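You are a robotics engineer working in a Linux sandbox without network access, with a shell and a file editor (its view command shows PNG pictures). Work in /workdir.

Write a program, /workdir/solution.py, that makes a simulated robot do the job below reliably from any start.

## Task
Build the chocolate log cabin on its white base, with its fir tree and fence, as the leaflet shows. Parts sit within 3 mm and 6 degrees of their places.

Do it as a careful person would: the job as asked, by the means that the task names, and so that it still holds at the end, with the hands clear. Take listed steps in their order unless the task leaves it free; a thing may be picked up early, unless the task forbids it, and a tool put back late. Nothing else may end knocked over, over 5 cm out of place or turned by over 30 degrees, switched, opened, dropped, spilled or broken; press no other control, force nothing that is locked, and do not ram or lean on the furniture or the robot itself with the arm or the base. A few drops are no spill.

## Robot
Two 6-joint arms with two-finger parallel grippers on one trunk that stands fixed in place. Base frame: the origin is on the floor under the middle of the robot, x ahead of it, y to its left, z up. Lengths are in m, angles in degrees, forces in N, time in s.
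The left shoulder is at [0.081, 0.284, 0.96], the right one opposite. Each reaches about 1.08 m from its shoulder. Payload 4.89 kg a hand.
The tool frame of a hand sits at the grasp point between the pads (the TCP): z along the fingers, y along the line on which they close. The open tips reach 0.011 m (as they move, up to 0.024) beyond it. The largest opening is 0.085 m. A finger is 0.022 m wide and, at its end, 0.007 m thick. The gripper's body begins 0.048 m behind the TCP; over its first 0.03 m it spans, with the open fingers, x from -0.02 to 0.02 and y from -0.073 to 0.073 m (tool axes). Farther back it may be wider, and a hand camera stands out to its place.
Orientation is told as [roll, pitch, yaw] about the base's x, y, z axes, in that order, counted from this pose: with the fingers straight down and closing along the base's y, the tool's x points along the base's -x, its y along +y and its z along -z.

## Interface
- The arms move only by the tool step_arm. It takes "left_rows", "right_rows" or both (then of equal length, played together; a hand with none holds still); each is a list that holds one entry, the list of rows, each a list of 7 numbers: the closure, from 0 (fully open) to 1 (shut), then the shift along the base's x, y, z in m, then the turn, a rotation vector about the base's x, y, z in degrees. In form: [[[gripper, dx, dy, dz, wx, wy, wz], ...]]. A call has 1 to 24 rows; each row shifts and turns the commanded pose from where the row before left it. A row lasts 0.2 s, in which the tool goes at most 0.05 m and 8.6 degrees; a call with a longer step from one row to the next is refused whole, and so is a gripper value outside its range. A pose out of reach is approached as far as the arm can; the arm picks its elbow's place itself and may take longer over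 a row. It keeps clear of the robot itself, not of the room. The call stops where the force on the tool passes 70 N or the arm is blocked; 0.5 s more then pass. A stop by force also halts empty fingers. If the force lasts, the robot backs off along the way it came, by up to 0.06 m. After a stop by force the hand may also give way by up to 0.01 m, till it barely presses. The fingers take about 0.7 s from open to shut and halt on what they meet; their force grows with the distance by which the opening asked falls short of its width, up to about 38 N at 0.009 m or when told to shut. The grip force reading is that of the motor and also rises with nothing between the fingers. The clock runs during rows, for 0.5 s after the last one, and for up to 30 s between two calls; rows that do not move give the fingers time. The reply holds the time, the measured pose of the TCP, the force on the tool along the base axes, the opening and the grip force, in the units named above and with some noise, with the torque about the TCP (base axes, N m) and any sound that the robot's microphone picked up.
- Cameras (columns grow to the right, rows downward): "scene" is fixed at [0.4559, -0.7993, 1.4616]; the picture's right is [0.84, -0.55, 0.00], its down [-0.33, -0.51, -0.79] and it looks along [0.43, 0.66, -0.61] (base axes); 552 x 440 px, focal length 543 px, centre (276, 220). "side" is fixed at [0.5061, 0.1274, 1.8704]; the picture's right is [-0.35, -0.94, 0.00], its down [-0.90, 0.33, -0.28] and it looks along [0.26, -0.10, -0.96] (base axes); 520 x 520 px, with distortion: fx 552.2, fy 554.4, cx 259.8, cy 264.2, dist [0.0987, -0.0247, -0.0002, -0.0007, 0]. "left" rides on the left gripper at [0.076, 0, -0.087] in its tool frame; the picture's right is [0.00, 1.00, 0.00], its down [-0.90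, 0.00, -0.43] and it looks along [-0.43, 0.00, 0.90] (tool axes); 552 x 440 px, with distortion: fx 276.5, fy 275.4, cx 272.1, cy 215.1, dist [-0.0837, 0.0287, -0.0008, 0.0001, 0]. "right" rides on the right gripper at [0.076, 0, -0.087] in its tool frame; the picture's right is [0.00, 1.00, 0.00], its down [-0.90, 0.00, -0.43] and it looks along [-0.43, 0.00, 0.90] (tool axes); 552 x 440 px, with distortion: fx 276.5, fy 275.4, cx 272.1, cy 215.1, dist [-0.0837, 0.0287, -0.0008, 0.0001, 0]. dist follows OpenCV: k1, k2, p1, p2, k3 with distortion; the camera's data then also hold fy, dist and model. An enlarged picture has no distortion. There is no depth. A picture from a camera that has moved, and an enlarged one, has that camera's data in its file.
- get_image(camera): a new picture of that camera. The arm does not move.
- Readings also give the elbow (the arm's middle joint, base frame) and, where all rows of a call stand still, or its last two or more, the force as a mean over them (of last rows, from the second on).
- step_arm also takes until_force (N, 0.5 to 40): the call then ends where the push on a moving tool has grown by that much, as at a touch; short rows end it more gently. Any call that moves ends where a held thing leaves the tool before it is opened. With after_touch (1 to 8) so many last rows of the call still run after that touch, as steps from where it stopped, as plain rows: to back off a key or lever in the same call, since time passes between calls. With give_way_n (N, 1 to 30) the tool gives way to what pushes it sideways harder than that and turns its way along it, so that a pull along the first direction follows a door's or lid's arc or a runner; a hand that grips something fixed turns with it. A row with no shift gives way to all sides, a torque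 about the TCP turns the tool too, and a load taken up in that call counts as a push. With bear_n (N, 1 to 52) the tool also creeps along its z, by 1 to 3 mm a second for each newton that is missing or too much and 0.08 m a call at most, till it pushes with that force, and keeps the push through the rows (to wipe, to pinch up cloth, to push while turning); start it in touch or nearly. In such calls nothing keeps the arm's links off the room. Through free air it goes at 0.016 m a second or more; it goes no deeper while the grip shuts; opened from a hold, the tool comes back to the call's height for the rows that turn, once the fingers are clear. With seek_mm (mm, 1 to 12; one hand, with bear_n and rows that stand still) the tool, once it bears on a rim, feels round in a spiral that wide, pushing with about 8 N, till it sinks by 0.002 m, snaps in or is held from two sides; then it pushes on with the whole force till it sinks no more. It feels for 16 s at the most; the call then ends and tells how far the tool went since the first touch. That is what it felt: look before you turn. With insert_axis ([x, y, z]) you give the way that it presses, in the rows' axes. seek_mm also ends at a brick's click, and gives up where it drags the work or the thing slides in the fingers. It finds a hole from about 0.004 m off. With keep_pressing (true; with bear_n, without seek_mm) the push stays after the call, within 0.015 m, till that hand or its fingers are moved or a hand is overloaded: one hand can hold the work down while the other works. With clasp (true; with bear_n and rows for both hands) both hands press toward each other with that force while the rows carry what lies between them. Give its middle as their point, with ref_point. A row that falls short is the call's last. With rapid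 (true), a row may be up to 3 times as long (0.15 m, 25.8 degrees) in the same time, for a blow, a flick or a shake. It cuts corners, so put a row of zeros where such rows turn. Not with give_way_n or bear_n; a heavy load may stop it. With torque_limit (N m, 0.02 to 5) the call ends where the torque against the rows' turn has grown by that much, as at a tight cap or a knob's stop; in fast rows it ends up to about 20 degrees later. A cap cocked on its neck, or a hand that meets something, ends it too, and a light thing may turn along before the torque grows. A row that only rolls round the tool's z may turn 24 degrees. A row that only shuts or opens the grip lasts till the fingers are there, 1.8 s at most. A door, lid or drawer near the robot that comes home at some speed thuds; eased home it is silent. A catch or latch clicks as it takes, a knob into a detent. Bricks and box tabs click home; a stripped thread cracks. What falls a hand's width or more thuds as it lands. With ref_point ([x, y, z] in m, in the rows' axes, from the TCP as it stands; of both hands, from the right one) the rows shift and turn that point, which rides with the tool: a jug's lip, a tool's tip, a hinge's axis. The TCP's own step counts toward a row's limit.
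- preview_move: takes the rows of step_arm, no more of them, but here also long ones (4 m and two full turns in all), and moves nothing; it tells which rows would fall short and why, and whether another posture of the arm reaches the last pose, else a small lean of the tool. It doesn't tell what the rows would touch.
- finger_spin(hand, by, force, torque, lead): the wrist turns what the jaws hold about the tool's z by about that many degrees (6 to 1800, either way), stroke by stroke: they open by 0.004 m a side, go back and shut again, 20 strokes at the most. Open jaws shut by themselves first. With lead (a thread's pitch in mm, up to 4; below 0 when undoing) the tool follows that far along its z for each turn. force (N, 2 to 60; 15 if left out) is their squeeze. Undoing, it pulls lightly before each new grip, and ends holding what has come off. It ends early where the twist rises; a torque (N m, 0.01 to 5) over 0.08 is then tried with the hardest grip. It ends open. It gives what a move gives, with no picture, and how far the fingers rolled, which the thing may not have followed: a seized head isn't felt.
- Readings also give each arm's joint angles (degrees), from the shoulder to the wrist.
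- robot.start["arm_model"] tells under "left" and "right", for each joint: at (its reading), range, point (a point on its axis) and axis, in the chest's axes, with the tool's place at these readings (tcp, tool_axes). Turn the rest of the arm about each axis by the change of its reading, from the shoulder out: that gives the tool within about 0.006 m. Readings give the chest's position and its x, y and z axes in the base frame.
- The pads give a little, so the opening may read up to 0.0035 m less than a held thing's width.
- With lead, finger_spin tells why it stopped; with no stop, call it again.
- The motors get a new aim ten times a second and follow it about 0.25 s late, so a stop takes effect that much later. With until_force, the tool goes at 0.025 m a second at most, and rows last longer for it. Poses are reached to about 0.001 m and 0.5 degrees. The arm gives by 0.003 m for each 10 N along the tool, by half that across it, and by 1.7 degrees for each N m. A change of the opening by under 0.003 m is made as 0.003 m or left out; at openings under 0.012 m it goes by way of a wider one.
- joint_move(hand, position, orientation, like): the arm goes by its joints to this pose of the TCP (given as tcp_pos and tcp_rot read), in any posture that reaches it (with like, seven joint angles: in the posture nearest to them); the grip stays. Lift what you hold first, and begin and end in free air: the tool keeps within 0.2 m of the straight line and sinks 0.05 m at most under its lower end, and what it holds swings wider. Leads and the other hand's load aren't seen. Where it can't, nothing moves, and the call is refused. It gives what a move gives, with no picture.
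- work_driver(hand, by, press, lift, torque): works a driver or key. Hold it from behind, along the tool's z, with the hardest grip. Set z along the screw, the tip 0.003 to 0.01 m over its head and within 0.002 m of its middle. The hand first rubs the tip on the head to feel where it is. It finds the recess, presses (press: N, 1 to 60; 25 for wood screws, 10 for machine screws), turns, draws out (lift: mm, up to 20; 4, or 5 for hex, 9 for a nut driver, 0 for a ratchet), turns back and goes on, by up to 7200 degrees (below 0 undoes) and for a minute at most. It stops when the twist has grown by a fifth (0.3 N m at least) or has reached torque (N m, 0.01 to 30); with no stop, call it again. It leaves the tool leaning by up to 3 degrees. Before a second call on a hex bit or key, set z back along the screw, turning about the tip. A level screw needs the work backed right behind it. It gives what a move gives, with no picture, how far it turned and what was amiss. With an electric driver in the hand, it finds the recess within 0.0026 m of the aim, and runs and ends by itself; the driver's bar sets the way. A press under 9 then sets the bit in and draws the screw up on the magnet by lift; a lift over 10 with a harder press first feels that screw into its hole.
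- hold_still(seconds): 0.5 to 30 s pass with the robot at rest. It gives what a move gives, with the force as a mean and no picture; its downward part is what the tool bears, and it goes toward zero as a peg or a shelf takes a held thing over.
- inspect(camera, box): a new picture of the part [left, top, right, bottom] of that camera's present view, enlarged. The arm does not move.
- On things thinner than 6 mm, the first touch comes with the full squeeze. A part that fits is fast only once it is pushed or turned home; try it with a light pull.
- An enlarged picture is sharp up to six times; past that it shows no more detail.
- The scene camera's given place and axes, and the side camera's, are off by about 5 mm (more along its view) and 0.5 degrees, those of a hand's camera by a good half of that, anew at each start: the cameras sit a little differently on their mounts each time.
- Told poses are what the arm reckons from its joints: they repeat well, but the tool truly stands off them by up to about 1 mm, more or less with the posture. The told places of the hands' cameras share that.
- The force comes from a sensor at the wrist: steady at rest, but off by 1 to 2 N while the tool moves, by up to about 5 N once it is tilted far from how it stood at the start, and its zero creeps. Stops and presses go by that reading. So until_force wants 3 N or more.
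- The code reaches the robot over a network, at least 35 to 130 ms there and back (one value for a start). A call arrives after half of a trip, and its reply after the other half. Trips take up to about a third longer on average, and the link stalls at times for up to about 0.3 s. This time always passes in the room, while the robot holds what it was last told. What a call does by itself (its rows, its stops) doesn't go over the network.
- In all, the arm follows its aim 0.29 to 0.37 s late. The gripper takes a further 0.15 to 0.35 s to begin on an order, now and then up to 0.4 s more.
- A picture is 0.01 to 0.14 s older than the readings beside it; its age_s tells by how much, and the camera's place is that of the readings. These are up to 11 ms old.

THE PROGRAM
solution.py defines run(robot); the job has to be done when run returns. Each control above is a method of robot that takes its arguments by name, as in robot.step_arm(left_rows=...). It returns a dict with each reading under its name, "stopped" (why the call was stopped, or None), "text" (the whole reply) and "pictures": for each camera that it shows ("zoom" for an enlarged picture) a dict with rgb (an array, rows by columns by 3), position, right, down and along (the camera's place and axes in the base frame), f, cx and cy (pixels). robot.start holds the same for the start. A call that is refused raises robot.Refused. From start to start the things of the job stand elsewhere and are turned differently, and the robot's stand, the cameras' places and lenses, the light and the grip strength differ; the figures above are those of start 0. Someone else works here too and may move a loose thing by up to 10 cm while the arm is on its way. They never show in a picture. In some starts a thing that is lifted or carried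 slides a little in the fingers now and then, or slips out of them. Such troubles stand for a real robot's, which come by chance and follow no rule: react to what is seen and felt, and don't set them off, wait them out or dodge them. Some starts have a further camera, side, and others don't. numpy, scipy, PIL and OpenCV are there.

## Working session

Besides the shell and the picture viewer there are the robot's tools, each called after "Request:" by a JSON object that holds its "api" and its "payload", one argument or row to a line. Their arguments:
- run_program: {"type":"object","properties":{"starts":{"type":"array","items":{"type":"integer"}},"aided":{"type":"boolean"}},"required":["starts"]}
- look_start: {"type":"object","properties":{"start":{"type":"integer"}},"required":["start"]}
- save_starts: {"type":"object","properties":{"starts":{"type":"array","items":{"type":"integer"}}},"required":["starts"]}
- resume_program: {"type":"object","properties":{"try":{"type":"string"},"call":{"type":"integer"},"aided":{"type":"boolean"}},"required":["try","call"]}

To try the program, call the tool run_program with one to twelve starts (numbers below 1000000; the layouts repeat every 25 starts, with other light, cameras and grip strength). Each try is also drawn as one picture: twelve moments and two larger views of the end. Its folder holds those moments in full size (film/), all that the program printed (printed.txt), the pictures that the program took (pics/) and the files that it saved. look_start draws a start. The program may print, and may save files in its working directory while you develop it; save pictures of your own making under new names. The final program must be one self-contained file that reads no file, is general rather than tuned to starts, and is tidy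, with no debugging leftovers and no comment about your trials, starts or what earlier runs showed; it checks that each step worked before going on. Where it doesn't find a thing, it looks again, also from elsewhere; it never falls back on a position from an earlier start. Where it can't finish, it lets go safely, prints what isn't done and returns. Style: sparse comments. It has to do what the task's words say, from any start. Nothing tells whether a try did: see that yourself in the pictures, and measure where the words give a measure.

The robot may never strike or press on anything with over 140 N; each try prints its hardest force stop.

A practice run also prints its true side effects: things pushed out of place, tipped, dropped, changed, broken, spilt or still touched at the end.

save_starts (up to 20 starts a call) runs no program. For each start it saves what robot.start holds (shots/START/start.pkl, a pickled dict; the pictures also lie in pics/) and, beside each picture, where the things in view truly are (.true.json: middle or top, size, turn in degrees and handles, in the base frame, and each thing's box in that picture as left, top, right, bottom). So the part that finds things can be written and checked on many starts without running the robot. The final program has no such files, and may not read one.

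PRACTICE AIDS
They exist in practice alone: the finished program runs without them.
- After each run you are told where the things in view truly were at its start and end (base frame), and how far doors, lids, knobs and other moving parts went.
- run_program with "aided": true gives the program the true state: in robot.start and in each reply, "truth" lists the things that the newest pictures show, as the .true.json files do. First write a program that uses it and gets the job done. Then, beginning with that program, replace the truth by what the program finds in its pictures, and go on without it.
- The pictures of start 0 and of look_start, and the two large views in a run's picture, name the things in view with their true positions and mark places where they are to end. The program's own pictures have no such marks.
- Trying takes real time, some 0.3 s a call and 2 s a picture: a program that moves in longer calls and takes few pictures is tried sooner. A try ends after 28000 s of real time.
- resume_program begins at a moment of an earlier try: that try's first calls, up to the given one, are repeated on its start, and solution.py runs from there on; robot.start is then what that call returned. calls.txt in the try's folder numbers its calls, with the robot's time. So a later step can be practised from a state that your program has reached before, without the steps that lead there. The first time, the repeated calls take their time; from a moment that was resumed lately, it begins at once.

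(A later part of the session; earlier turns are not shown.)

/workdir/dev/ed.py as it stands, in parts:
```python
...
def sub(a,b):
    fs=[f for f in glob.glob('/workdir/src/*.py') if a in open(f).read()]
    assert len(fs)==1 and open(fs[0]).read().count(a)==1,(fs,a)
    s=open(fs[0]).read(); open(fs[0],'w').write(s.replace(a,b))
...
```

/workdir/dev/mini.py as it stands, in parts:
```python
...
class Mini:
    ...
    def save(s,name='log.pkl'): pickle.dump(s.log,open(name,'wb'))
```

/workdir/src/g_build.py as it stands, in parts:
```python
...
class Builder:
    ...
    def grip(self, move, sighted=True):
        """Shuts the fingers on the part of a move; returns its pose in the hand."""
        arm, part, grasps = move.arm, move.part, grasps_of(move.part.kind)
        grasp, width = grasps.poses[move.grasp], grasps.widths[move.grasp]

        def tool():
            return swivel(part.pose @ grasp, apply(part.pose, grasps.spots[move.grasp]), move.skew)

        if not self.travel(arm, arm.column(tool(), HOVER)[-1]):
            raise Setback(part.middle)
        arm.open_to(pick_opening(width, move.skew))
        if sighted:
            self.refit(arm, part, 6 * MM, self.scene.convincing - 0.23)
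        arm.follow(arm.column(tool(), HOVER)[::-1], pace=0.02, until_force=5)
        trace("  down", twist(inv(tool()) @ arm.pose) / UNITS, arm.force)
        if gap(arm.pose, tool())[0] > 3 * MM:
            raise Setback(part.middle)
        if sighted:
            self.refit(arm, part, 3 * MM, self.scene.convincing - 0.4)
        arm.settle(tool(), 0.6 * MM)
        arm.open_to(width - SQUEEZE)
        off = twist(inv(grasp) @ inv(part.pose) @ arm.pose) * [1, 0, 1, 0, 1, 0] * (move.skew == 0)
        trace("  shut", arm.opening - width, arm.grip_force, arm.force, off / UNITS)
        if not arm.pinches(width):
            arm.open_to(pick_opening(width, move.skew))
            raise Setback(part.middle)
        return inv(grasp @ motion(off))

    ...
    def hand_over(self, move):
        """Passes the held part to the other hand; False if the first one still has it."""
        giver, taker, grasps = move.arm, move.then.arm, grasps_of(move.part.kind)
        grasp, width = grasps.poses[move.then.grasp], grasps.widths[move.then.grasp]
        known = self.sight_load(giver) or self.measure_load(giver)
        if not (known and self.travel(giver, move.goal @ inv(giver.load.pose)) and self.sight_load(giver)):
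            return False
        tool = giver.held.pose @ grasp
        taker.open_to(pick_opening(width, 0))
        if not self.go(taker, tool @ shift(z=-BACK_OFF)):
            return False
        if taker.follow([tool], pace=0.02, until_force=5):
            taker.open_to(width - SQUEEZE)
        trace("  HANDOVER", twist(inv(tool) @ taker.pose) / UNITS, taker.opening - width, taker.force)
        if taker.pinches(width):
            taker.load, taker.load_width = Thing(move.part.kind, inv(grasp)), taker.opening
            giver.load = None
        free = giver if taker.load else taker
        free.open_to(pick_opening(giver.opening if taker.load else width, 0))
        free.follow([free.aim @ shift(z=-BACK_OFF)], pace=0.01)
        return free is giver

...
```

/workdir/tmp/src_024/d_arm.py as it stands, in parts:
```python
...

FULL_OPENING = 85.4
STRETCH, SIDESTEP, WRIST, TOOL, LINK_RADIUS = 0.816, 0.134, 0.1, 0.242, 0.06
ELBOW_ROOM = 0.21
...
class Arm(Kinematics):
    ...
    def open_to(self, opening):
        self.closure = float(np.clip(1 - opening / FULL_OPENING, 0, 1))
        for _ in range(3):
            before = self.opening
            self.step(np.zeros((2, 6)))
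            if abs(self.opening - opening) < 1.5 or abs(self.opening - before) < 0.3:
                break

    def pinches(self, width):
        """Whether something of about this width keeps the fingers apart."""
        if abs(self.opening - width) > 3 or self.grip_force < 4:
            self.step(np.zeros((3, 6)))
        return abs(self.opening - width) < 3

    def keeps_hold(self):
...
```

```bash
cd /workdir && ls runs/021_start44 runs/027_start74 | head -40; grep -rl "broken" runs/*/*.txt runs/*/*.json 2>/dev/null | head; sed -n '/^\[477 /,/sits 16/p' runs/021_start44/trace.txt | cut -c1-200; cat dev/hooks.py | head -80
```

```text
runs/021_start44:
calls.txt
film
film.png
pics
pics.pkl
printed.txt
solution.py
trace.txt

runs/027_start74:
calls.txt
film
film.png
printed.txt
solution.py
[477 765s p149]   study upper tree half [82.22] [ 661.5  -351.7   744.31] [ 0.  1. -0.]
[477 765s p149] MOVE upper tree half right 48.58 0 0.0 [ 661.5  -351.7   744.31] to [747.08  89.11 859.23] [-0.19  0.81  0.55] 35.63 34.0
[481 784s p150]   refit 0.8 [-0.2  -0.01  0.32 -0.31  0.02  0.17]
[482 788s p150]   down [-0.21 -0.02 -0.41  0.08  0.27 -0.05] [0.4 0.6 1.1]
[483 788s p151]   refit 0.8 [-0.   -0.16  0.21 -0.1  -0.02 -0.23]
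[485 792s p151]   shut -0.8 21.3 [0.3 0.9 1.3] [ 0.11 -0.   -0.59 -0.    0.37 -0.  ]
[487 793s p152]   load 0.5 0.78 0.21 33.2
[490 801s p153]   load 0.5 0.72 0.2 33.2
[495 813s p153]   HANDOVER [-0.42  0.49 -0.01  0.03  0.18 -0.05] 0.45 [ 0.  -0.1  1.9]
[500 826s p154]   load 4.0 0.58 0.32 8.0
[501 826s p155]   fixture 0.61 555 [ 0.91 -0.99  0.13 -0.01 -0.01  0.08]
[505 830s p155]   above [-0.47  0.11 64.19  0.37  0.16 -0.18] [ 0.1 -0.3 -0.5]
[506 835s p155]   touch [-0.59 -0.3   7.08 -0.13  0.06  0.32] [ 0.1 -0.1  0.4]
[510 838s p157]   fixture 0.61 868 [-0.18  0.09  0.17 -0.02 -0.01 -0.02]
[510 838s p157]   sits 16 [0.61 0.62 0.96 0.09] 1 97 [-0.05 -0.22  0.97 -0.22  0.67 -0.56]


import pickle, time, traceback
np.set_printoptions(precision=2,suppress=True,linewidth=200)
_LOG=[]; _PICS=[]; _ST={'n':0,'clock':0,'b':None}
def trace(*a):
    _LOG.append(f"[{_ST['n']} {_ST['clock']:.0f}s p{len(_PICS)-1}] "+' '.join(str(np.round(x,2)) if isinstance(x,(float,np.floating,np.ndarray)) else str(x) for x in a))
class _Spy:
    def __init__(s,r): s.r=r; s.start=r.start; s.Refused=r.Refused
    def __getattr__(s,name):
        def call(**k):
            _ST['n']+=1; rep=getattr(s.r,name)(**k); _ST['clock']=rep.get('clock',_ST['clock'])
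            if rep.get('stopped') and (not 'until_force' in k or 'held' in rep['stopped']): trace('STOPPED',rep['stopped'])
            for line in rep['text'].split('\n'):
                if 'sound' in line or 'thud' in line or 'short' in line: trace('TEXT',line[:200])
            if name=='inspect': _ST['pic']=rep['pictures']['zoom']; _ST['truth']=rep.get('truth')
            return rep
        return call
_picture=Arm.picture
def _name(k): return getattr(k,'name',None) or {BASE:'base',RACK:'rack',LEAFLET:'leaflet'}[k]
def _pic(self,points,**k):
    v=_picture(self,points,**k); S=_ST['b'].scene
    _PICS.append(dict(_ST['pic'],rgb=cv2.imencode('.jpg',v.rgb,[1,97,cv2.IMWRITE_JPEG_SAMPLING_FACTOR,0x111111])[1],n=_ST['n'],cam=self.name,tool=self.pose,opening=self.opening,mount=self.mount,truth=_ST['truth'],table=S.table,
        load=self.load and (self.load.kind.name,self.load.pose),things=[(_name(t.kind),t.pose,t in S.built.values()) for t in S.things()]))
    return v
Arm.picture=_pic
_init=Builder.__init__
def _i(self,robot): _ST['b']=self; _init(self,robot)
Builder.__init__=_i
_run=run
def run(robot):
    t=time.time()
    try: _run(_Spy(robot))
    except Exception: trace(traceback.format_exc()); print(traceback.format_exc()[-600:])
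    trace('END real',round(time.time()-t),'cpu',round(time.process_time()),'peak MB',__import__('resource').getrusage(0).ru_maxrss//1024)
    open('trace.txt','w').write('\n'.join(_LOG)+'\n'); pickle.dump(_PICS,open('pics.pkl','wb'))
```

```bash
cd /workdir && cat > solution.py <<'E'
import numpy as np
def run(robot):
    def st(o,n=2,d=(0,0,0)):
        r=robot.step_arm(right_rows=[[[1-o/85.4,*d,0,0,0]]*n])
        print(o, round(r['right_gripper_width']*1000,2), r['right_grasp_force'], r['right_ft_force'], [l for l in r['text'].split('\n') if 'sound' in l or 'heard' in l])
        return r
    print(robot.start['text'])
    r=st(27); print(r['text'])
    st(27); st(27)
    st(46)
E
```

```text
(no output)
```

Request:
{"api": "resume_program", "payload": {
  "try": "025_start74",
  "call": 516
}}

```text
start 74: the program ran to its end; ended at 869 s after 4 calls; force stops 0; side effects: cabin fir tip broken; picture: runs/028_start74/film.png
truly, at the start (base frame, m): showpiece base middle [0.753, 0.004, 0.76], turned -84.0 degrees; long chocolate log middle [0.641, 0.233, 0.749], turned -96.0 degrees; long chocolate log middle [0.693, 0.257, 0.749], turned -101.0 degrees; short chocolate log middle [0.921, 0.439, 0.749], turned 171.0 degrees; short chocolate log middle [0.728, 0.396, 0.749], turned -102.0 degrees; long chocolate log middle [0.762, 0.252, 0.749], turned -79.0 degrees; long chocolate log middle [0.981, 0.123, 0.749], turned 106.0 degrees; short chocolate log middle [0.775, 0.397, 0.749], turned -89.0 degrees; short chocolate log middle [0.832, 0.342, 0.749], turned -115.0 degrees; long chocolate log middle [0.803, 0.546, 0.749], turned 10.0 degrees; long chocolate log middle [0.904, 0.002, 0.749], turned 96.0 degrees; chocolate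 gable middle [0.893, 0.305, 0.763], turned -96.0 degrees; chocolate gable middle [1.043, 0.4, 0.763], turned -164.0 degrees; chocolate roof middle [0.722, -0.28, 0.772], turned 82.0 degrees; chocolate chimney middle [0.987, -0.169, 0.753], turned 6.0 degrees; chocolate door piece middle [0.835, -0.263, 0.773], turned -88.0 degrees
truly, at the end (base frame, m): showpiece base middle [0.753, 0.004, 0.76], turned -84.0 degrees; long chocolate log middle [0.797, 0.041, 0.779], turned -84.0 degrees; long chocolate log middle [0.798, 0.041, 0.797], turned -84.0 degrees; short chocolate log middle [0.771, -0.007, 0.806], turned -174.0 degrees; short chocolate log middle [0.77, -0.007, 0.788], turned -174.0 degrees; long chocolate log middle [0.733, 0.035, 0.779], turned -84.0 degrees; long chocolate log middle [0.798, 0.041, 0.815], turned 96.0 degrees; short chocolate log middle [0.761, 0.083, 0.788], turned -174.0 degrees; short chocolate log middle [0.761, 0.083, 0.806], turned -174.0 degrees; long chocolate log middle [0.734, 0.034, 0.797], turned -84.0 degrees; long chocolate log middle [0.734, 0.035, 0.815], turned 96.0 degrees; chocolate gable middle [0.761, 0.083, 0.838], turned -174.0 degrees; chocolate roof middle [0.766, 0.037, 0.857], turned -84.0 degrees; chocolate chimney middle [0.769, 0.001, 0.891], turned 96.0 degrees; chocolate door piece middle [0.719, 0.033, 0.786], turned -82.0 degrees; chocolate fence middle [0.839, -0.359, 0.765], turned -88.0 degrees
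clock: 863.0
left_tcp_pos: [0.52, 0.4201, 1.0493]
left_tcp_rot: [0.0, -0.1, 0.2]
left_ft_force: [0.9, -0.7, 0.8]
left_ft_torque: [0.1, 0.11, -0.02]
left_gripper_width: 0.0195
left_grasp_force: 0.0
left_joint angles: [-17.0, -5.6, 0.0, 109.2, 103.7, 90.0, -16.7]
left_elbow: [0.0219, 0.4012, 1.383]
right_tcp_pos: [0.8313, -0.1872, 0.7643]
right_tcp_rot: [-0.4, 0.5, -5.9]
right_ft_force: [-0.4, -0.3, -0.4]
right_ft_torque: [0.06, -0.05, 0.03]
right_gripper_width: 0.0464
right_grasp_force: 0.0
right_joint angles: [7.3, 56.2, 0.0, 62.5, 118.2, 90.3, 13.2]
right_elbow: [0.4099, -0.3681, 1.1962]
right joints allow a turn about the tool's z of: [160.0, -180.0]
chest position: [0.0001, -0.0, 0.9599]
chest axes: [[1.0, 0.0, 0.0], [0.0, 1.0, 0.0], [0.0, 0.0, 1.0]]
27 31.3 19.3 [-0.4, -0.4, -0.3] ['heard: crack']
clock: 865.7
left_tcp_pos: [0.52, 0.4201, 1.0493]
left_tcp_rot: [0.0, -0.1, 0.2]
left_ft_force: [0.9, -0.7, 1.2]
left_mean force: [0.87, -0.67, 1.07]
left_ft_torque: [0.1, 0.13, -0.02]
left_gripper_width: 0.0195
left_grasp_force: 0.0
left_joint angles: [-17.0, -5.6, 0.0, 109.2, 103.7, 90.0, -16.7]
left_elbow: [0.0219, 0.4012, 1.383]
right_tcp_pos: [0.8312, -0.1872, 0.7648]
right_tcp_rot: [-0.3, 0.4, -5.9]
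right_ft_force: [-0.4, -0.4, -0.3]
right_mean force: [-0.21, -0.31, -0.34]
right_ft_torque: [0.07, -0.05, 0.02]
right_gripper_width: 0.0313
right_grasp_force: 19.3
right_joint angles: [7.3, 56.2, 0.0, 62.6, 118.3, 90.2, 13.2]
right_elbow: [0.4091, -0.3681, 1.1972]
right joints allow a turn about the tool's z of: [160.0, -180.0]
chest position: [0.0001, -0.0, 0.9599]
chest axes: [[1.0, 0.0, 0.0], [0.0, 1.0, 0.0], [0.0, 0.0, 1.0]]
heard: crack
27 31.3 19.2 [-0.6, -0.2, -0.5] []
27 31.3 19.3 [-0.5, -0.3, -0.6] []
46 46.0 0.1 [-0.4, -0.3, -0.6] []
```

```bash
cd /workdir && cat > tmp/exp_head.py <<'E'
import numpy as np
def run(robot):
    def st(o,n=2,d=(0,0,0)):
        r=robot.step_arm(right_rows=[[[1-o/85.4,*d,0,0,0]]*n])
        print(o, round(r['right_gripper_width']*1000,2), r['right_grasp_force'], r['right_ft_force'], r['right_tcp_pos'], [l for l in r['text'].split('\n') if 'sound' in l or 'heard' in l])
        return r
    def pic(): robot.inspect(camera='right',box=[160,140,390,323])
E
cat tmp/exp_head.py > solution.py; cat >> solution.py <<'E'
    pic(); st(40); st(36.5); pic(); st(33); pic(); st(30); pic(); st(27); pic(); st(24); st(20); pic(); st(46)
E
```

```text
(no output)
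```

Request:
{"api": "resume_program", "payload": {
  "try": "025_start74",
  "call": 516
}}

```text
start 74: the program ran to its end; ended at 875 s after 14 calls; force stops 0; side effects: cabin fir tip broken; picture: runs/029_start74/film.png
truly, at the start (base frame, m): showpiece base middle [0.753, 0.004, 0.76], turned -84.0 degrees; long chocolate log middle [0.641, 0.233, 0.749], turned -96.0 degrees; long chocolate log middle [0.693, 0.257, 0.749], turned -101.0 degrees; short chocolate log middle [0.921, 0.439, 0.749], turned 171.0 degrees; short chocolate log middle [0.728, 0.396, 0.749], turned -102.0 degrees; long chocolate log middle [0.762, 0.252, 0.749], turned -79.0 degrees; long chocolate log middle [0.981, 0.123, 0.749], turned 106.0 degrees; short chocolate log middle [0.775, 0.397, 0.749], turned -89.0 degrees; short chocolate log middle [0.832, 0.342, 0.749], turned -115.0 degrees; long chocolate log middle [0.803, 0.546, 0.749], turned 10.0 degrees; long chocolate log middle [0.904, 0.002, 0.749], turned 96.0 degrees; chocolate gable middle [0.893, 0.305, 0.763], turned -96.0 degrees; chocolate gable middle [1.043, 0.4, 0.763], turned -164.0 degrees; chocolate roof middle [0.722, -0.28, 0.772], turned 82.0 degrees; chocolate chimney middle [0.987, -0.169, 0.753], turned 6.0 degrees; chocolate door piece middle [0.835, -0.263, 0.773], turned -88.0 degrees
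truly, at the end (base frame, m): showpiece base middle [0.753, 0.004, 0.76], turned -84.0 degrees; long chocolate log middle [0.797, 0.041, 0.779], turned -84.0 degrees; long chocolate log middle [0.798, 0.041, 0.797], turned -84.0 degrees; short chocolate log middle [0.771, -0.007, 0.806], turned -174.0 degrees; short chocolate log middle [0.77, -0.007, 0.788], turned -174.0 degrees; long chocolate log middle [0.733, 0.035, 0.779], turned -84.0 degrees; long chocolate log middle [0.798, 0.041, 0.815], turned 96.0 degrees; short chocolate log middle [0.761, 0.083, 0.788], turned -174.0 degrees; short chocolate log middle [0.761, 0.083, 0.806], turned -174.0 degrees; long chocolate log middle [0.734, 0.034, 0.797], turned -84.0 degrees; long chocolate log middle [0.734, 0.035, 0.815], turned 96.0 degrees; chocolate gable middle [0.761, 0.083, 0.838], turned -174.0 degrees; chocolate roof middle [0.766, 0.037, 0.857], turned -84.0 degrees; chocolate chimney middle [0.769, 0.001, 0.891], turned 96.0 degrees; chocolate door piece middle [0.719, 0.033, 0.786], turned -82.0 degrees; chocolate fence middle [0.839, -0.359, 0.765], turned -88.0 degrees
40 40.3 0.2 [-0.3, -0.3, -0.5] [0.8313, -0.1873, 0.7644] []
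36.5 36.3 0.1 [-0.3, -0.2, -0.8] [0.8313, -0.1873, 0.7643] []
33 34.0 1.6 [-0.3, -0.2, -0.7] [0.8313, -0.1873, 0.7643] []
30 33.6 17.9 [-0.4, -0.2, -0.2] [0.8313, -0.1873, 0.7645] []
27 31.3 19.1 [-0.4, -0.3, -0.3] [0.8312, -0.1873, 0.7647] ['heard: crack']
24 29.6 31.5 [-0.2, -0.4, -0.3] [0.8312, -0.1873, 0.7648] []
20 29.6 31.5 [-0.3, -0.2, -0.3] [0.8312, -0.1872, 0.7648] []
46 46.0 0.0 [-0.4, -0.5, -0.6] [0.8312, -0.1872, 0.7648] []
```

```bash
cd /workdir && grep -H "^PICK_GAP" runs/{015_start3,021_start44,022*,023_start101,025_start74}/solution.py | cut -c1-120; ls runs/029_start74/pics; python - <<'E'
from PIL import Image
import glob
fs=sorted(glob.glob('runs/029_start74/pics/*zoom*.png'))
ims=[Image.open(f) for f in fs]; w,h=ims[0].size
M=Image.new('RGB',(3*w,2*h))
for i,m in enumerate(ims[:6]): M.paste(m,((i%3)*w,(i//3)*h))
M.save('tmp/a.png')
E
```

```text
runs/015_start3/solution.py:PICK_GAP, RELEASE_GAP, SQUEEZE = 12.0, 8.0, 7.0
runs/021_start44/solution.py:PICK_GAP, RELEASE_GAP, SQUEEZE = 12.0, 8.0, 7.0
runs/022_start25/solution.py:PICK_GAP, RELEASE_GAP, SQUEEZE = 12.0, 8.0, 7.0
runs/022_start40/solution.py:PICK_GAP, RELEASE_GAP, SQUEEZE = 12.0, 8.0, 7.0
runs/022_start46/solution.py:PICK_GAP, RELEASE_GAP, SQUEEZE = 12.0, 8.0, 7.0
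runs/022_start47/solution.py:PICK_GAP, RELEASE_GAP, SQUEEZE = 12.0, 8.0, 7.0
runs/023_start101/solution.py:PICK_GAP, RELEASE_GAP, SQUEEZE = 12.0, 8.0, 7.0
runs/025_start74/solution.py:PICK_GAP, RELEASE_GAP, SQUEEZE = 12.0, 8.0, 7.0
568_zoom.json
568_zoom.png
571_zoom.json
571_zoom.png
573_zoom.json
573_zoom.png
575_zoom.json
575_zoom.png
577_zoom.json
577_zoom.png
580_zoom.json
580_zoom.png
```

View /workdir/tmp/a.png

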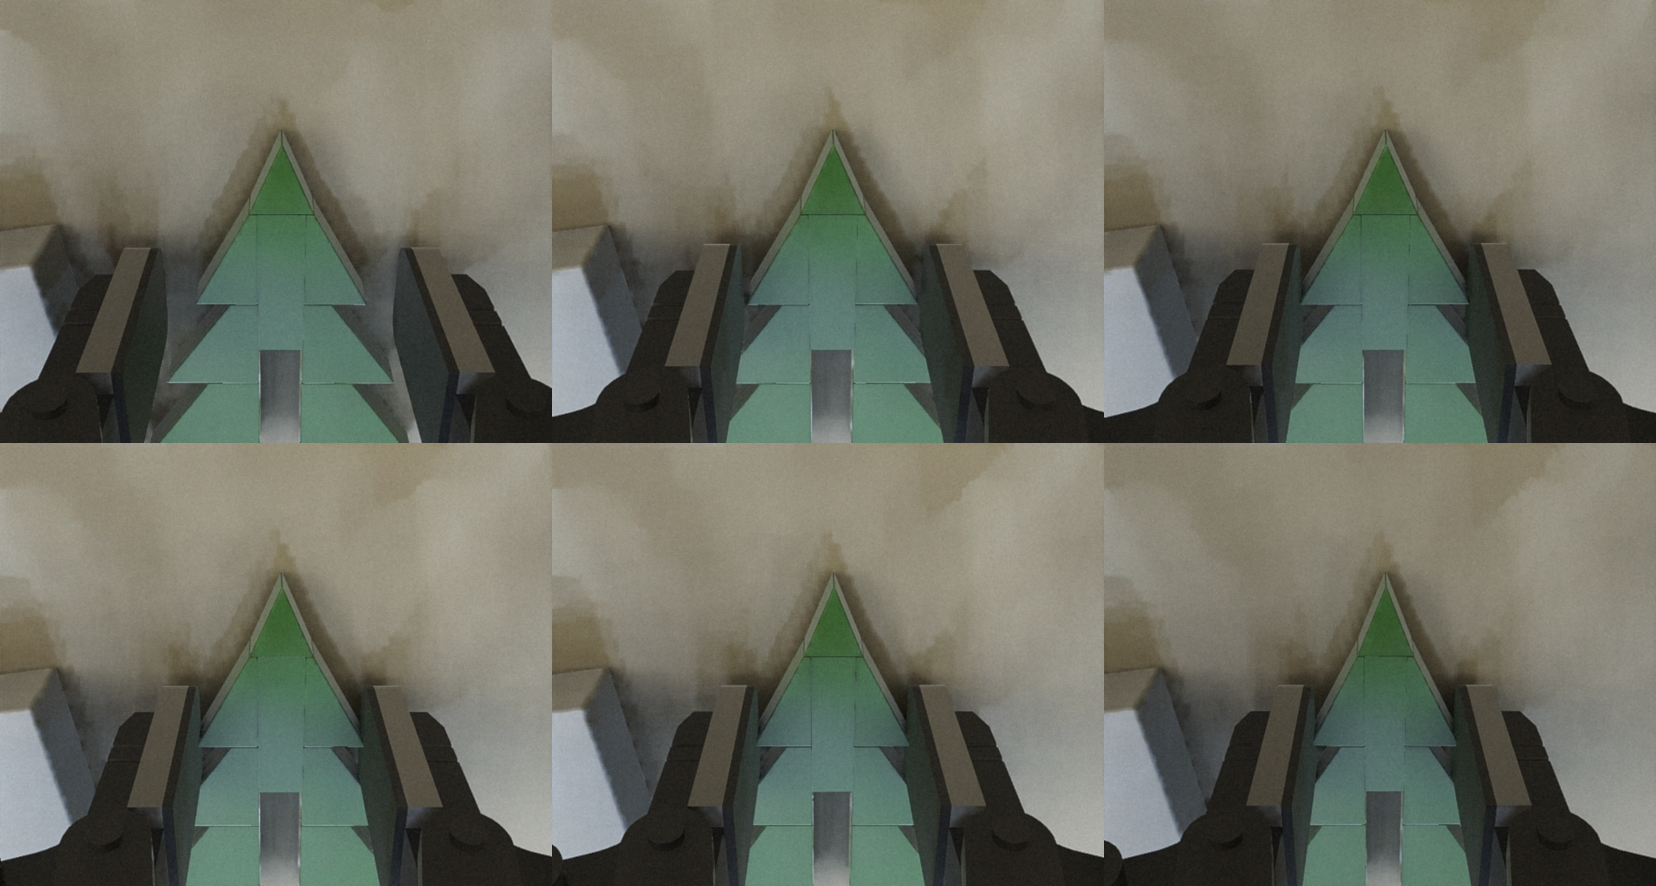

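```bash
cd /workdir && cat tmp/exp_head.py > solution.py; cat >> solution.py <<'E'
    st(46,1,(0.004,0,0)); st(27); st(27); st(46)
    st(46,1,(0,0,0.0015)); st(27); st(27); st(46)
    st(46,1,(-0.004,0,0)); st(27); st(27); st(46)
    st(46,1,(0.004,0,-0.0015)); st(20); st(20); st(46)
E
```

```text
(no output)
```

Request:
{"api": "resume_program", "payload": {
  "try": "025_start74",
  "call": 516
}}

```text
start 74: the program ran to its end; ended at 884 s after 16 calls; force stops 0; side effects: cabin fir tip broken; picture: runs/030_start74/film.png
truly, at the start (base frame, m): showpiece base middle [0.753, 0.004, 0.76], turned -84.0 degrees; long chocolate log middle [0.641, 0.233, 0.749], turned -96.0 degrees; long chocolate log middle [0.693, 0.257, 0.749], turned -101.0 degrees; short chocolate log middle [0.921, 0.439, 0.749], turned 171.0 degrees; short chocolate log middle [0.728, 0.396, 0.749], turned -102.0 degrees; long chocolate log middle [0.762, 0.252, 0.749], turned -79.0 degrees; long chocolate log middle [0.981, 0.123, 0.749], turned 106.0 degrees; short chocolate log middle [0.775, 0.397, 0.749], turned -89.0 degrees; short chocolate log middle [0.832, 0.342, 0.749], turned -115.0 degrees; long chocolate log middle [0.803, 0.546, 0.749], turned 10.0 degrees; long chocolate log middle [0.904, 0.002, 0.749], turned 96.0 degrees; chocolate gable middle [0.893, 0.305, 0.763], turned -96.0 degrees; chocolate gable middle [1.043, 0.4, 0.763], turned -164.0 degrees; chocolate roof middle [0.722, -0.28, 0.772], turned 82.0 degrees; chocolate chimney middle [0.987, -0.169, 0.753], turned 6.0 degrees; chocolate door piece middle [0.835, -0.263, 0.773], turned -88.0 degrees
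truly, at the end (base frame, m): showpiece base middle [0.753, 0.004, 0.76], turned -84.0 degrees; long chocolate log middle [0.797, 0.041, 0.779], turned -84.0 degrees; long chocolate log middle [0.798, 0.041, 0.797], turned -84.0 degrees; short chocolate log middle [0.771, -0.007, 0.806], turned -174.0 degrees; short chocolate log middle [0.77, -0.007, 0.788], turned -174.0 degrees; long chocolate log middle [0.733, 0.035, 0.779], turned -84.0 degrees; long chocolate log middle [0.798, 0.041, 0.815], turned 96.0 degrees; short chocolate log middle [0.761, 0.083, 0.788], turned -174.0 degrees; short chocolate log middle [0.761, 0.083, 0.806], turned -174.0 degrees; long chocolate log middle [0.734, 0.034, 0.797], turned -84.0 degrees; long chocolate log middle [0.734, 0.035, 0.815], turned 96.0 degrees; chocolate gable middle [0.761, 0.083, 0.838], turned -174.0 degrees; chocolate roof middle [0.766, 0.037, 0.857], turned -84.0 degrees; chocolate chimney middle [0.769, 0.001, 0.891], turned 96.0 degrees; chocolate door piece middle [0.719, 0.033, 0.786], turned -82.0 degrees; chocolate fence middle [0.839, -0.359, 0.765], turned -88.0 degrees
46 46.4 0.0 [-0.7, 0.0, -0.5] [0.8354, -0.1872, 0.7646] []
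27 31.3 18.9 [-1.0, -0.1, -0.8] [0.8353, -0.1872, 0.7651] ['heard: crack']
27 31.3 19.4 [-1.0, -0.1, -0.7] [0.8353, -0.1872, 0.7651] []
46 46.0 0.0 [-0.7, -0.1, -0.8] [0.8356, -0.1871, 0.7652] []
46 46.0 0.1 [-0.5, -0.3, -1.0] [0.8355, -0.1871, 0.7661] []
27 31.3 20.4 [-0.6, -0.4, -1.0] [0.8355, -0.1871, 0.7663] []
27 31.3 20.0 [-0.7, -0.3, -0.8] [0.8355, -0.1871, 0.7663] []
46 46.0 0.0 [-0.6, -0.4, -1.0] [0.8355, -0.1871, 0.7663] []
46 46.0 0.0 [-0.1, -0.5, -0.3] [0.8312, -0.1872, 0.7662] []
27 31.3 20.3 [-0.2, -0.6, -0.2] [0.8312, -0.1871, 0.7664] []
27 31.3 20.5 [-0.3, -0.4, -0.2] [0.8312, -0.1871, 0.7664] []
46 45.6 0.1 [-0.3, -0.5, -0.5] [0.8312, -0.1871, 0.7664] []
46 45.6 0.2 [-0.8, -0.3, -0.3] [0.8358, -0.1871, 0.7644] []
20 29.2 32.0 [-0.8, -0.2, 0.3] [0.8358, -0.1871, 0.7646] []
20 29.2 31.9 [-0.7, -0.3, 0.4] [0.8357, -0.1871, 0.7646] []
46 46.0 0.0 [-0.7, -0.2, -0.4] [0.8357, -0.1871, 0.7646] []
```

```bash
cd /workdir && for r in 015_start11 015_start3 021_start44 025_start74 025_start124 025_start65 025_start59 025_start51 025_start55 025_start76 025_start68; do echo -n "$r: "; grep -E "MOVE| shut " runs/$r/trace.txt | awk '/MOVE/{n=$5 substr($6,1,1)} / shut /{printf "%s:%s/%s ", substr(n,1,3), $5, $6}'; echo; done
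```

```text
015_start11: lon:-0.3/21.5 lon:-0.3/21.4 sho:-0.3/21.2 sho:-0.3/21.4 lon:-0.3/22.2 lon:-0.3/21.1 sho:-0.3/21.7 sho:-0.3/20.8 lon:-0.3/21.4 lon:-0.3/22.1 gab:0.05/21.8 gab:0.05/21.7 doo:-0.3/21.3 doo:-0.3/21.9 doo:-0.3/20.9 doo:-0.3/21.1 roo:-0.3/23.1 roo:-0.3/22.9 chi:-0.4/21.4 low:0.15/36.2 upp:0.15/35.9 upp:-0.4/20.6 upp:-0.7/20.4 fen:0.2/34.8 fen:0.2/35.1 
015_start3: lon:-0.2/21.9 lon:-0.2/25.1 sho:-0.2/24.5 sho:-0.2/25.0 lon:-0.2/22.0 lon:-0.2/25.0 sho:-0.2/24.2 sho:-0.2/25.3 lon:-0.2/24.9 lon:0.1/24.5 lon:-0.3/19.6 lon:-0.2/24.9 gab:0.15/25.1 gab:-0.35/25.3 doo:-0.3/19.4 doo:-0.3/18.8 roo:-0.3/17.3 roo:0.0/15.8 chi:-0.3/24.0 low:0.25/24.6 upp:0.25/24.3 upp:-0.4/18.5 upp:-0.7/18.9 fen:0.2/23.9 fen:-0.6/21.3 
021_start44: lon:-0.1/31.7 lon:-0.1/35.2 sho:-0.1/34.4 sho:-0.1/31.8 lon:-0.1/35.0 lon:-0.1/22.0 sho:-0.1/35.2 sho:-0.1/31.8 lon:-0.1/31.0 lon:-0.1/22.6 gab:-0.25/34.2 gab:0.25/34.4 gab:-0.25/34.8 doo:-0.4/30.4 roo:-0.4/35.2 chi:-0.6/33.5 low:0.15/34.9 upp:0.15/35.4 upp:-0.8/21.3 fen:0.3/33.9 
025_start74: lon:-0.2/38.3 lon:-0.2/38.6 sho:-0.2/38.9 sho:-0.2/38.7 lon:-0.2/38.7 lon:-0.2/38.7 sho:-0.2/38.7 sho:-0.2/38.3 lon:-0.2/24.9 lon:-0.2/38.9 gab:0.15/38.7 gab:-0.35/38.8 doo:-0.4/37.3 roo:-0.5/28.3 chi:-0.6/37.5 low:0.15/38.4 upp:0.15/38.7 upp:-2.7/18.5 fen:0.4/37.4 
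025_start124: lon:-0.2/26.9 lon:-0.2/26.7 sho:-0.2/26.8 sho:-0.2/27.2 lon:-0.2/26.7 lon:-0.2/26.7 sho:-0.2/26.5 sho:-0.2/27.1 lon:-0.2/17.1 lon:-0.2/27.0 gab:0.15/27.0 gab:0.15/26.8 doo:-0.3/26.0 roo:-0.3/16.4 chi:-0.3/25.9 low:0.25/27.6 upp:0.25/26.5 fen:0.2/25.5 
025_start65: lon:-0.1/22.3 lon:-0.1/21.8 sho:-0.1/22.3 sho:-0.1/21.7 lon:-0.1/22.2 lon:-0.1/21.8 sho:0.3/22.2 sho:-0.1/21.9 sho:0.3/14.7 sho:-0.1/21.5 lon:-0.1/21.7 lon:-0.1/21.6 gab:0.15/21.5 gab:0.15/15.8 doo:-0.4/21.4 roo:-0.4/22.4 chi:-0.3/21.4 low:0.15/21.9 upp:0.15/21.8 fen:0.4/20.7 
025_start59: lon:-0.2/19.5 lon:-0.2/24.0 lon:-0.2/17.8 lon:-0.2/17.4 sho:-0.2/17.6 sho:-0.2/17.7 lon:-0.2/17.5 lon:-0.2/18.0 sho:-0.2/18.3 sho:-0.2/17.8 sho:-0.2/17.9 lon:-0.2/19.2 lon:0.1/18.1 lon:0.1/17.2 gab:0.35/17.4 gab:0.35/17.6 doo:-0.6/18.1 roo:-0.3/17.7 chi:-0.2/17.3 low:0.15/30.1 upp:0.15/29.5 fen:0.4/28.7 fen:0.4/29.2 
025_start51: lon:-0.3/25.1 lon:-0.3/24.6 sho:-0.3/25.2 sho:-0.3/30.2 lon:-0.3/24.7 lon:-0.3/24.6 sho:-0.3/25.0 sho:-0.3/29.9 lon:-0.3/25.1 lon:-0.3/30.5 gab:0.15/30.0 gab:0.15/29.4 doo:-0.5/26.5 roo:-0.4/35.0 chi:-0.2/27.0 low:0.05/35.1 upp:0.05/35.2 fen:0.3/33.9 
025_start55: lon:-0.3/23.1 lon:-0.3/26.2 sho:-0.3/22.7 sho:-0.3/26.4 lon:-0.3/22.7 lon:-0.3/25.4 sho:-0.3/23.0 sho:-0.3/26.6 lon:-0.3/23.0 lon:-0.3/26.3 gab:0.05/25.7 gab:0.05/25.0 gab:0.05/26.0 gab:-0.8/21.7 gab:0.05/25.4 doo:-0.3/22.3 roo:-0.3/31.6 chi:-0.4/29.0 low:0.15/37.7 upp:0.15/38.1 fen:0.2/36.0 
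025_start76: lon:-0.2/21.9 lon:-0.2/21.7 sho:-0.2/22.3 sho:-0.2/26.4 lon:-0.2/21.3 lon:-0.2/21.9 sho:-0.2/22.4 sho:-0.2/25.9 lon:-0.2/21.7 lon:-0.2/26.5 gab:0.15/26.6 gab:0.15/26.0 doo:-0.4/23.6 roo:-0.4/20.0 chi:-0.2/24.2 low:0.15/30.6 upp:0.15/31.1 fen:0.3/29.8 
025_start68: lon:-0.1/21.5 lon:-0.1/22.2 sho:-0.1/21.8 sho:-0.1/22.4 lon:-0.1/21.7 lon:-0.1/21.9 sho:-0.1/22.0 sho:-0.1/21.6 lon:-0.1/22.1 lon:-0.1/22.2 lon:-0.1/21.2 gab:0.05/21.3 gab:0.05/22.0 gab:0.05/15.5 doo:-0.4/20.7 roo:-0.3/16.5 chi:-0.1/20.7 low:0.25/21.6 upp:0.25/22.0 fen:0.4/21.2 
```

```bash
cd /workdir && cat tmp/exp_head.py > solution.py; cat >> solution.py <<'E'
    for o in 32,31,30.3,29.6,29,28.4,27.8,27.2:
        st(o); st(46)
E
```

```text
(no output)
```

Request:
{"api": "resume_program", "payload": {
  "try": "025_start74",
  "call": 516
}}

```text
start 74: the program ran to its end; ended at 889 s after 16 calls; force stops 0; side effects: none; picture: runs/031_start74/film.png
truly, at the start (base frame, m): showpiece base middle [0.753, 0.004, 0.76], turned -84.0 degrees; long chocolate log middle [0.641, 0.233, 0.749], turned -96.0 degrees; long chocolate log middle [0.693, 0.257, 0.749], turned -101.0 degrees; short chocolate log middle [0.921, 0.439, 0.749], turned 171.0 degrees; short chocolate log middle [0.728, 0.396, 0.749], turned -102.0 degrees; long chocolate log middle [0.762, 0.252, 0.749], turned -79.0 degrees; long chocolate log middle [0.981, 0.123, 0.749], turned 106.0 degrees; short chocolate log middle [0.775, 0.397, 0.749], turned -89.0 degrees; short chocolate log middle [0.832, 0.342, 0.749], turned -115.0 degrees; long chocolate log middle [0.803, 0.546, 0.749], turned 10.0 degrees; long chocolate log middle [0.904, 0.002, 0.749], turned 96.0 degrees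; chocolate gable middle [0.893, 0.305, 0.763], turned -96.0 degrees; chocolate gable middle [1.043, 0.4, 0.763], turned -164.0 degrees; chocolate roof middle [0.722, -0.28, 0.772], turned 82.0 degrees; chocolate chimney middle [0.987, -0.169, 0.753], turned 6.0 degrees; chocolate door piece middle [0.835, -0.263, 0.773], turned -88.0 degrees
truly, at the end (base frame, m): showpiece base middle [0.753, 0.004, 0.76], turned -84.0 degrees; long chocolate log middle [0.797, 0.041, 0.779], turned -84.0 degrees; long chocolate log middle [0.798, 0.041, 0.797], turned -84.0 degrees; short chocolate log middle [0.771, -0.007, 0.806], turned -174.0 degrees; short chocolate log middle [0.77, -0.007, 0.788], turned -174.0 degrees; long chocolate log middle [0.733, 0.035, 0.779], turned -84.0 degrees; long chocolate log middle [0.798, 0.041, 0.815], turned 96.0 degrees; short chocolate log middle [0.761, 0.083, 0.788], turned -174.0 degrees; short chocolate log middle [0.761, 0.083, 0.806], turned -174.0 degrees; long chocolate log middle [0.734, 0.034, 0.797], turned -84.0 degrees; long chocolate log middle [0.734, 0.035, 0.815], turned 96.0 degrees; chocolate gable middle [0.761, 0.083, 0.838], turned -174.0 degrees; chocolate roof middle [0.766, 0.037, 0.857], turned -84.0 degrees; chocolate chimney middle [0.769, 0.001, 0.891], turned 96.0 degrees; chocolate door piece middle [0.719, 0.033, 0.786], turned -82.0 degrees; chocolate fence middle [0.839, -0.359, 0.765], turned -88.0 degrees
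32 33.6 5.3 [-0.5, -0.1, -0.5] [0.8313, -0.1875, 0.7644] []
46 46.0 0.0 [-0.7, -0.2, -0.6] [0.8313, -0.1875, 0.7644] []
31 33.6 13.0 [-0.5, -0.4, -0.4] [0.8313, -0.1875, 0.7645] []
46 45.6 0.0 [-0.4, -0.2, -0.5] [0.8313, -0.1874, 0.7645] []
30.3 33.6 16.6 [-0.5, 0.0, -0.3] [0.8313, -0.1874, 0.7646] []
46 46.4 0.0 [-0.5, -0.2, -0.4] [0.8313, -0.1874, 0.7646] []
29.6 33.6 20.0 [-0.2, -0.4, -0.2] [0.8312, -0.1874, 0.7648] []
46 46.4 0.0 [-0.4, -0.3, -0.5] [0.8312, -0.1874, 0.7647] []
29 33.6 21.2 [-0.4, -0.2, -0.5] [0.8312, -0.1873, 0.7651] []
46 46.0 0.1 [-0.6, -0.5, -0.6] [0.8312, -0.1872, 0.7651] []
28.4 32.3 20.6 [-0.8, -0.4, 2.1] [0.8312, -0.1872, 0.7653] []
46 46.0 0.0 [-0.4, 0.0, -0.5] [0.8311, -0.1872, 0.7643] []
27.8 32.3 23.3 [-0.4, 0.0, -0.5] [0.8311, -0.1872, 0.7645] []
46 46.0 0.1 [-0.5, 0.1, -0.4] [0.8311, -0.1872, 0.7644] []
27.2 31.9 24.8 [-0.5, -0.2, -0.4] [0.8311, -0.1872, 0.7646] []
46 46.0 0.1 [-0.4, 0.0, -0.5] [0.8311, -0.1872, 0.7646] []
```

```bash
cd /workdir && grep -n "SQUEEZE" src/*.py dev/*.py; cat dev/ed.py; cp -r src tmp/src_025; cat > tmp/e1.py <<'E'
import sys; sys.path.insert(0,'/workdir'); from dev.ed import *
sub('''PICK_GAP, RELEASE_GAP, SQUEEZE = 12.0, 8.0, 7.0''','''PICK_GAP, RELEASE_GAP = 12.0, 8.0''')
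sub('''FULL_OPENING = 85.4
''','''FULL_OPENING, SQUEEZE, LIGHT_SQUEEZE = 85.4, 7.0, 4.0
''')
sub('''    def pinches(self, width):
''','''    def pinch(self, width):
        """Shuts the fingers on a part. The wide grips are edge to edge, where much over 20 N may crack it."""
        if width > 25:
            self.open_to(width - LIGHT_SQUEEZE)
        if width <= 25 or self.grip_force < 12:
            self.open_to(width - SQUEEZE)

    def pinches(self, width):
''')
sub('''        return abs(self.opening - width) < 3
''','''        return abs(self.opening - width) < 3 and self.opening > (1 - self.closure) * FULL_OPENING + 1.5
''')
sub('''        arm.open_to(width - SQUEEZE)''','''        arm.pinch(width)''')
sub('''            taker.open_to(width - SQUEEZE)''','''            taker.pinch(width)''')
E
python tmp/e1.py; sed -i "s/'thud' in line/'heard' in line/" dev/hooks.py; grep -n "pinch(" src/*.py; cat dev/drop.py; cat final.sh build.sh
```

```text
src/f_plan.py:4:PICK_GAP, RELEASE_GAP, SQUEEZE = 12.0, 8.0, 7.0
src/g_build.py:197:        arm.open_to(width - SQUEEZE)
src/g_build.py:262:            taker.open_to(width - SQUEEZE)
import glob
def sub(a,b):
    fs=[f for f in glob.glob('/workdir/src/*.py') if a in open(f).read()]
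    assert len(fs)==1 and open(fs[0]).read().count(a)==1,(fs,a)
    s=open(fs[0]).read(); open(fs[0],'w').write(s.replace(a,b))
def between(a,z,b):
    "replace from a up to (not including) z"
    fs=[f for f in glob.glob('/workdir/src/*.py') if a in open(f).read()]
    assert len(fs)==1 and open(fs[0]).read().count(a)==1,(fs,a)
    s=open(fs[0]).read(); i=s.index(a); j=s.index(z,i+1) if z else len(s); open(fs[0],'w').write(s[:i]+b+s[j:])
src/d_arm.py:182:    def pinch(self, width):
src/g_build.py:197:        arm.pinch(width)
src/g_build.py:262:            taker.pinch(width)


_step=Arm.step; _dropped=set(); _rng=[]
DROP_P=lambda k: 0.1 if 'log' in k.name else 0.35
def _dstep(self,rows,**o):
    b=_ST['b']
    if not _rng: _rng.append(np.random.default_rng(int(abs(self.pose[:3,3]).sum()*1e4+self.lens['rgb'].sum())))
    if self.load and len(rows)>6 and not o and b.scene.steps_left():
        s=b.scene.steps_left()[0]
        if s not in _dropped:
            _dropped.add(s)
            if _rng[0].random()<DROP_P(self.load.kind):
                k=int(_rng[0].integers(0,len(rows)-1)); c=max(0,1-(self.opening+12)/FULL_OPENING)
                trace('DROP',self.load.kind.name,k,len(rows))
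                rr=[[self.closure if i<k else c,*map(float,r)] for i,r in enumerate(rows[:k+4])]
                self.robot.step_arm(**{self.name+'_rows':[rr]}); _step(self,np.zeros((4,6))); return 'dropped'
    return _step(self,rows,**o)
Arm.step=_dstep
#!/bin/bash
cat src/*.py | grep -v '^\s*trace(' > solution.py
python -c "import ast;ast.parse(open('solution.py').read())"
#!/bin/bash
# build.sh [dev files...]
cd /workdir; cat src/*.py "$@" > solution.py
```

```bash
cd /workdir && cat tmp/exp_head.py > solution.py; cat >> solution.py <<'E'
    o=31
    st(o); st(o); pic(); st(o,4,(0,0,0.007)); pic(); st(o,3,(0,0,0.045)); pic()
    for rows in ([[1-o/85.4,0,0.03,0,0,7,0]]*6,[[1-o/85.4,0,-0.03,0,7,0,0]]*6,[[1-o/85.4,0,0.03,0,-7,0,0]]*6):
        r=robot.step_arm(right_rows=[rows]); print(r['right_gripper_width'],r['right_grasp_force'],r['stopped']); pic()
E
```

```text
(no output)
```

Request:
{"api": "resume_program", "payload": {
  "try": "025_start74",
  "call": 516
}}

```text
start 74: the program ran to its end; ended at 874 s after 13 calls; force stops 0; side effects: cabin fir tip is still touched; picture: runs/032_start74/film.png
truly, at the start (base frame, m): showpiece base middle [0.753, 0.004, 0.76], turned -84.0 degrees; long chocolate log middle [0.641, 0.233, 0.749], turned -96.0 degrees; long chocolate log middle [0.693, 0.257, 0.749], turned -101.0 degrees; short chocolate log middle [0.921, 0.439, 0.749], turned 171.0 degrees; short chocolate log middle [0.728, 0.396, 0.749], turned -102.0 degrees; long chocolate log middle [0.762, 0.252, 0.749], turned -79.0 degrees; long chocolate log middle [0.981, 0.123, 0.749], turned 106.0 degrees; short chocolate log middle [0.775, 0.397, 0.749], turned -89.0 degrees; short chocolate log middle [0.832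, 0.342, 0.749], turned -115.0 degrees; long chocolate log middle [0.803, 0.546, 0.749], turned 10.0 degrees; long chocolate log middle [0.904, 0.002, 0.749], turned 96.0 degrees; chocolate gable middle [0.893, 0.305, 0.763], turned -96.0 degrees; chocolate gable middle [1.043, 0.4, 0.763], turned -164.0 degrees; chocolate roof middle [0.722, -0.28, 0.772], turned 82.0 degrees; chocolate chimney middle [0.987, -0.169, 0.753], turned 6.0 degrees; chocolate door piece middle [0.835, -0.263, 0.773], turned -88.0 degrees
truly, at the end (base frame, m): showpiece base middle [0.753, 0.004, 0.76], turned -84.0 degrees; long chocolate log middle [0.797, 0.041, 0.779], turned -84.0 degrees; long chocolate log middle [0.798, 0.041, 0.797], turned -84.0 degrees; short chocolate log middle [0.771, -0.007, 0.806], turned -174.0 degrees; short chocolate log middle [0.77, -0.007, 0.788], turned -174.0 degrees; long chocolate log middle [0.733, 0.035, 0.779], turned -84.0 degrees; long chocolate log middle [0.798, 0.041, 0.815], turned 96.0 degrees; short chocolate log middle [0.761, 0.083, 0.788], turned -174.0 degrees; short chocolate log middle [0.761, 0.083, 0.806], turned -174.0 degrees; long chocolate log middle [0.734, 0.034, 0.797], turned -84.0 degrees; long chocolate log middle [0.734, 0.035, 0.815], turned 96.0 degrees; chocolate gable middle [0.761, 0.083, 0.838], turned -174.0 degrees; chocolate gable middle [0.77, -0.008, 0.838], turned -174.0 degrees; chocolate roof middle [0.766, 0.037, 0.857], turned -84.0 degrees; chocolate chimney middle [0.769, 0.001, 0.891], turned 96.0 degrees; chocolate door piece middle [0.719, 0.033, 0.786], turned -82.0 degrees
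31 33.6 13.3 [-0.5, -0.5, 0.0] [0.8313, -0.1872, 0.7646] []
31 33.6 13.2 [-0.5, -0.3, -0.2] [0.8313, -0.1872, 0.7646] []
31 33.6 13.4 [-0.4, -0.3, -1.1] [0.8313, -0.1873, 0.7925] []
31 33.6 12.9 [0.1, -0.2, -1.0] [0.8315, -0.1872, 0.9279] []
0.0336 12.8 None
0.0336 13.6 None
0.0336 13.1 None
```

```bash
cd /workdir && python - <<'E'
from PIL import Image
import glob
fs=sorted(glob.glob('runs/032_start74/pics/*zoom*.png'))
ims=[Image.open(f) for f in fs]; w,h=ims[0].size
M=Image.new('RGB',(3*w,2*h))
for i,m in enumerate(ims[:6]): M.paste(m,((i%3)*w,(i//3)*h))
M.resize((3*w*2//3,2*h*2//3)).save('tmp/a.png')
E
./build.sh dev/hooks.py
```

```text
(no output)
```

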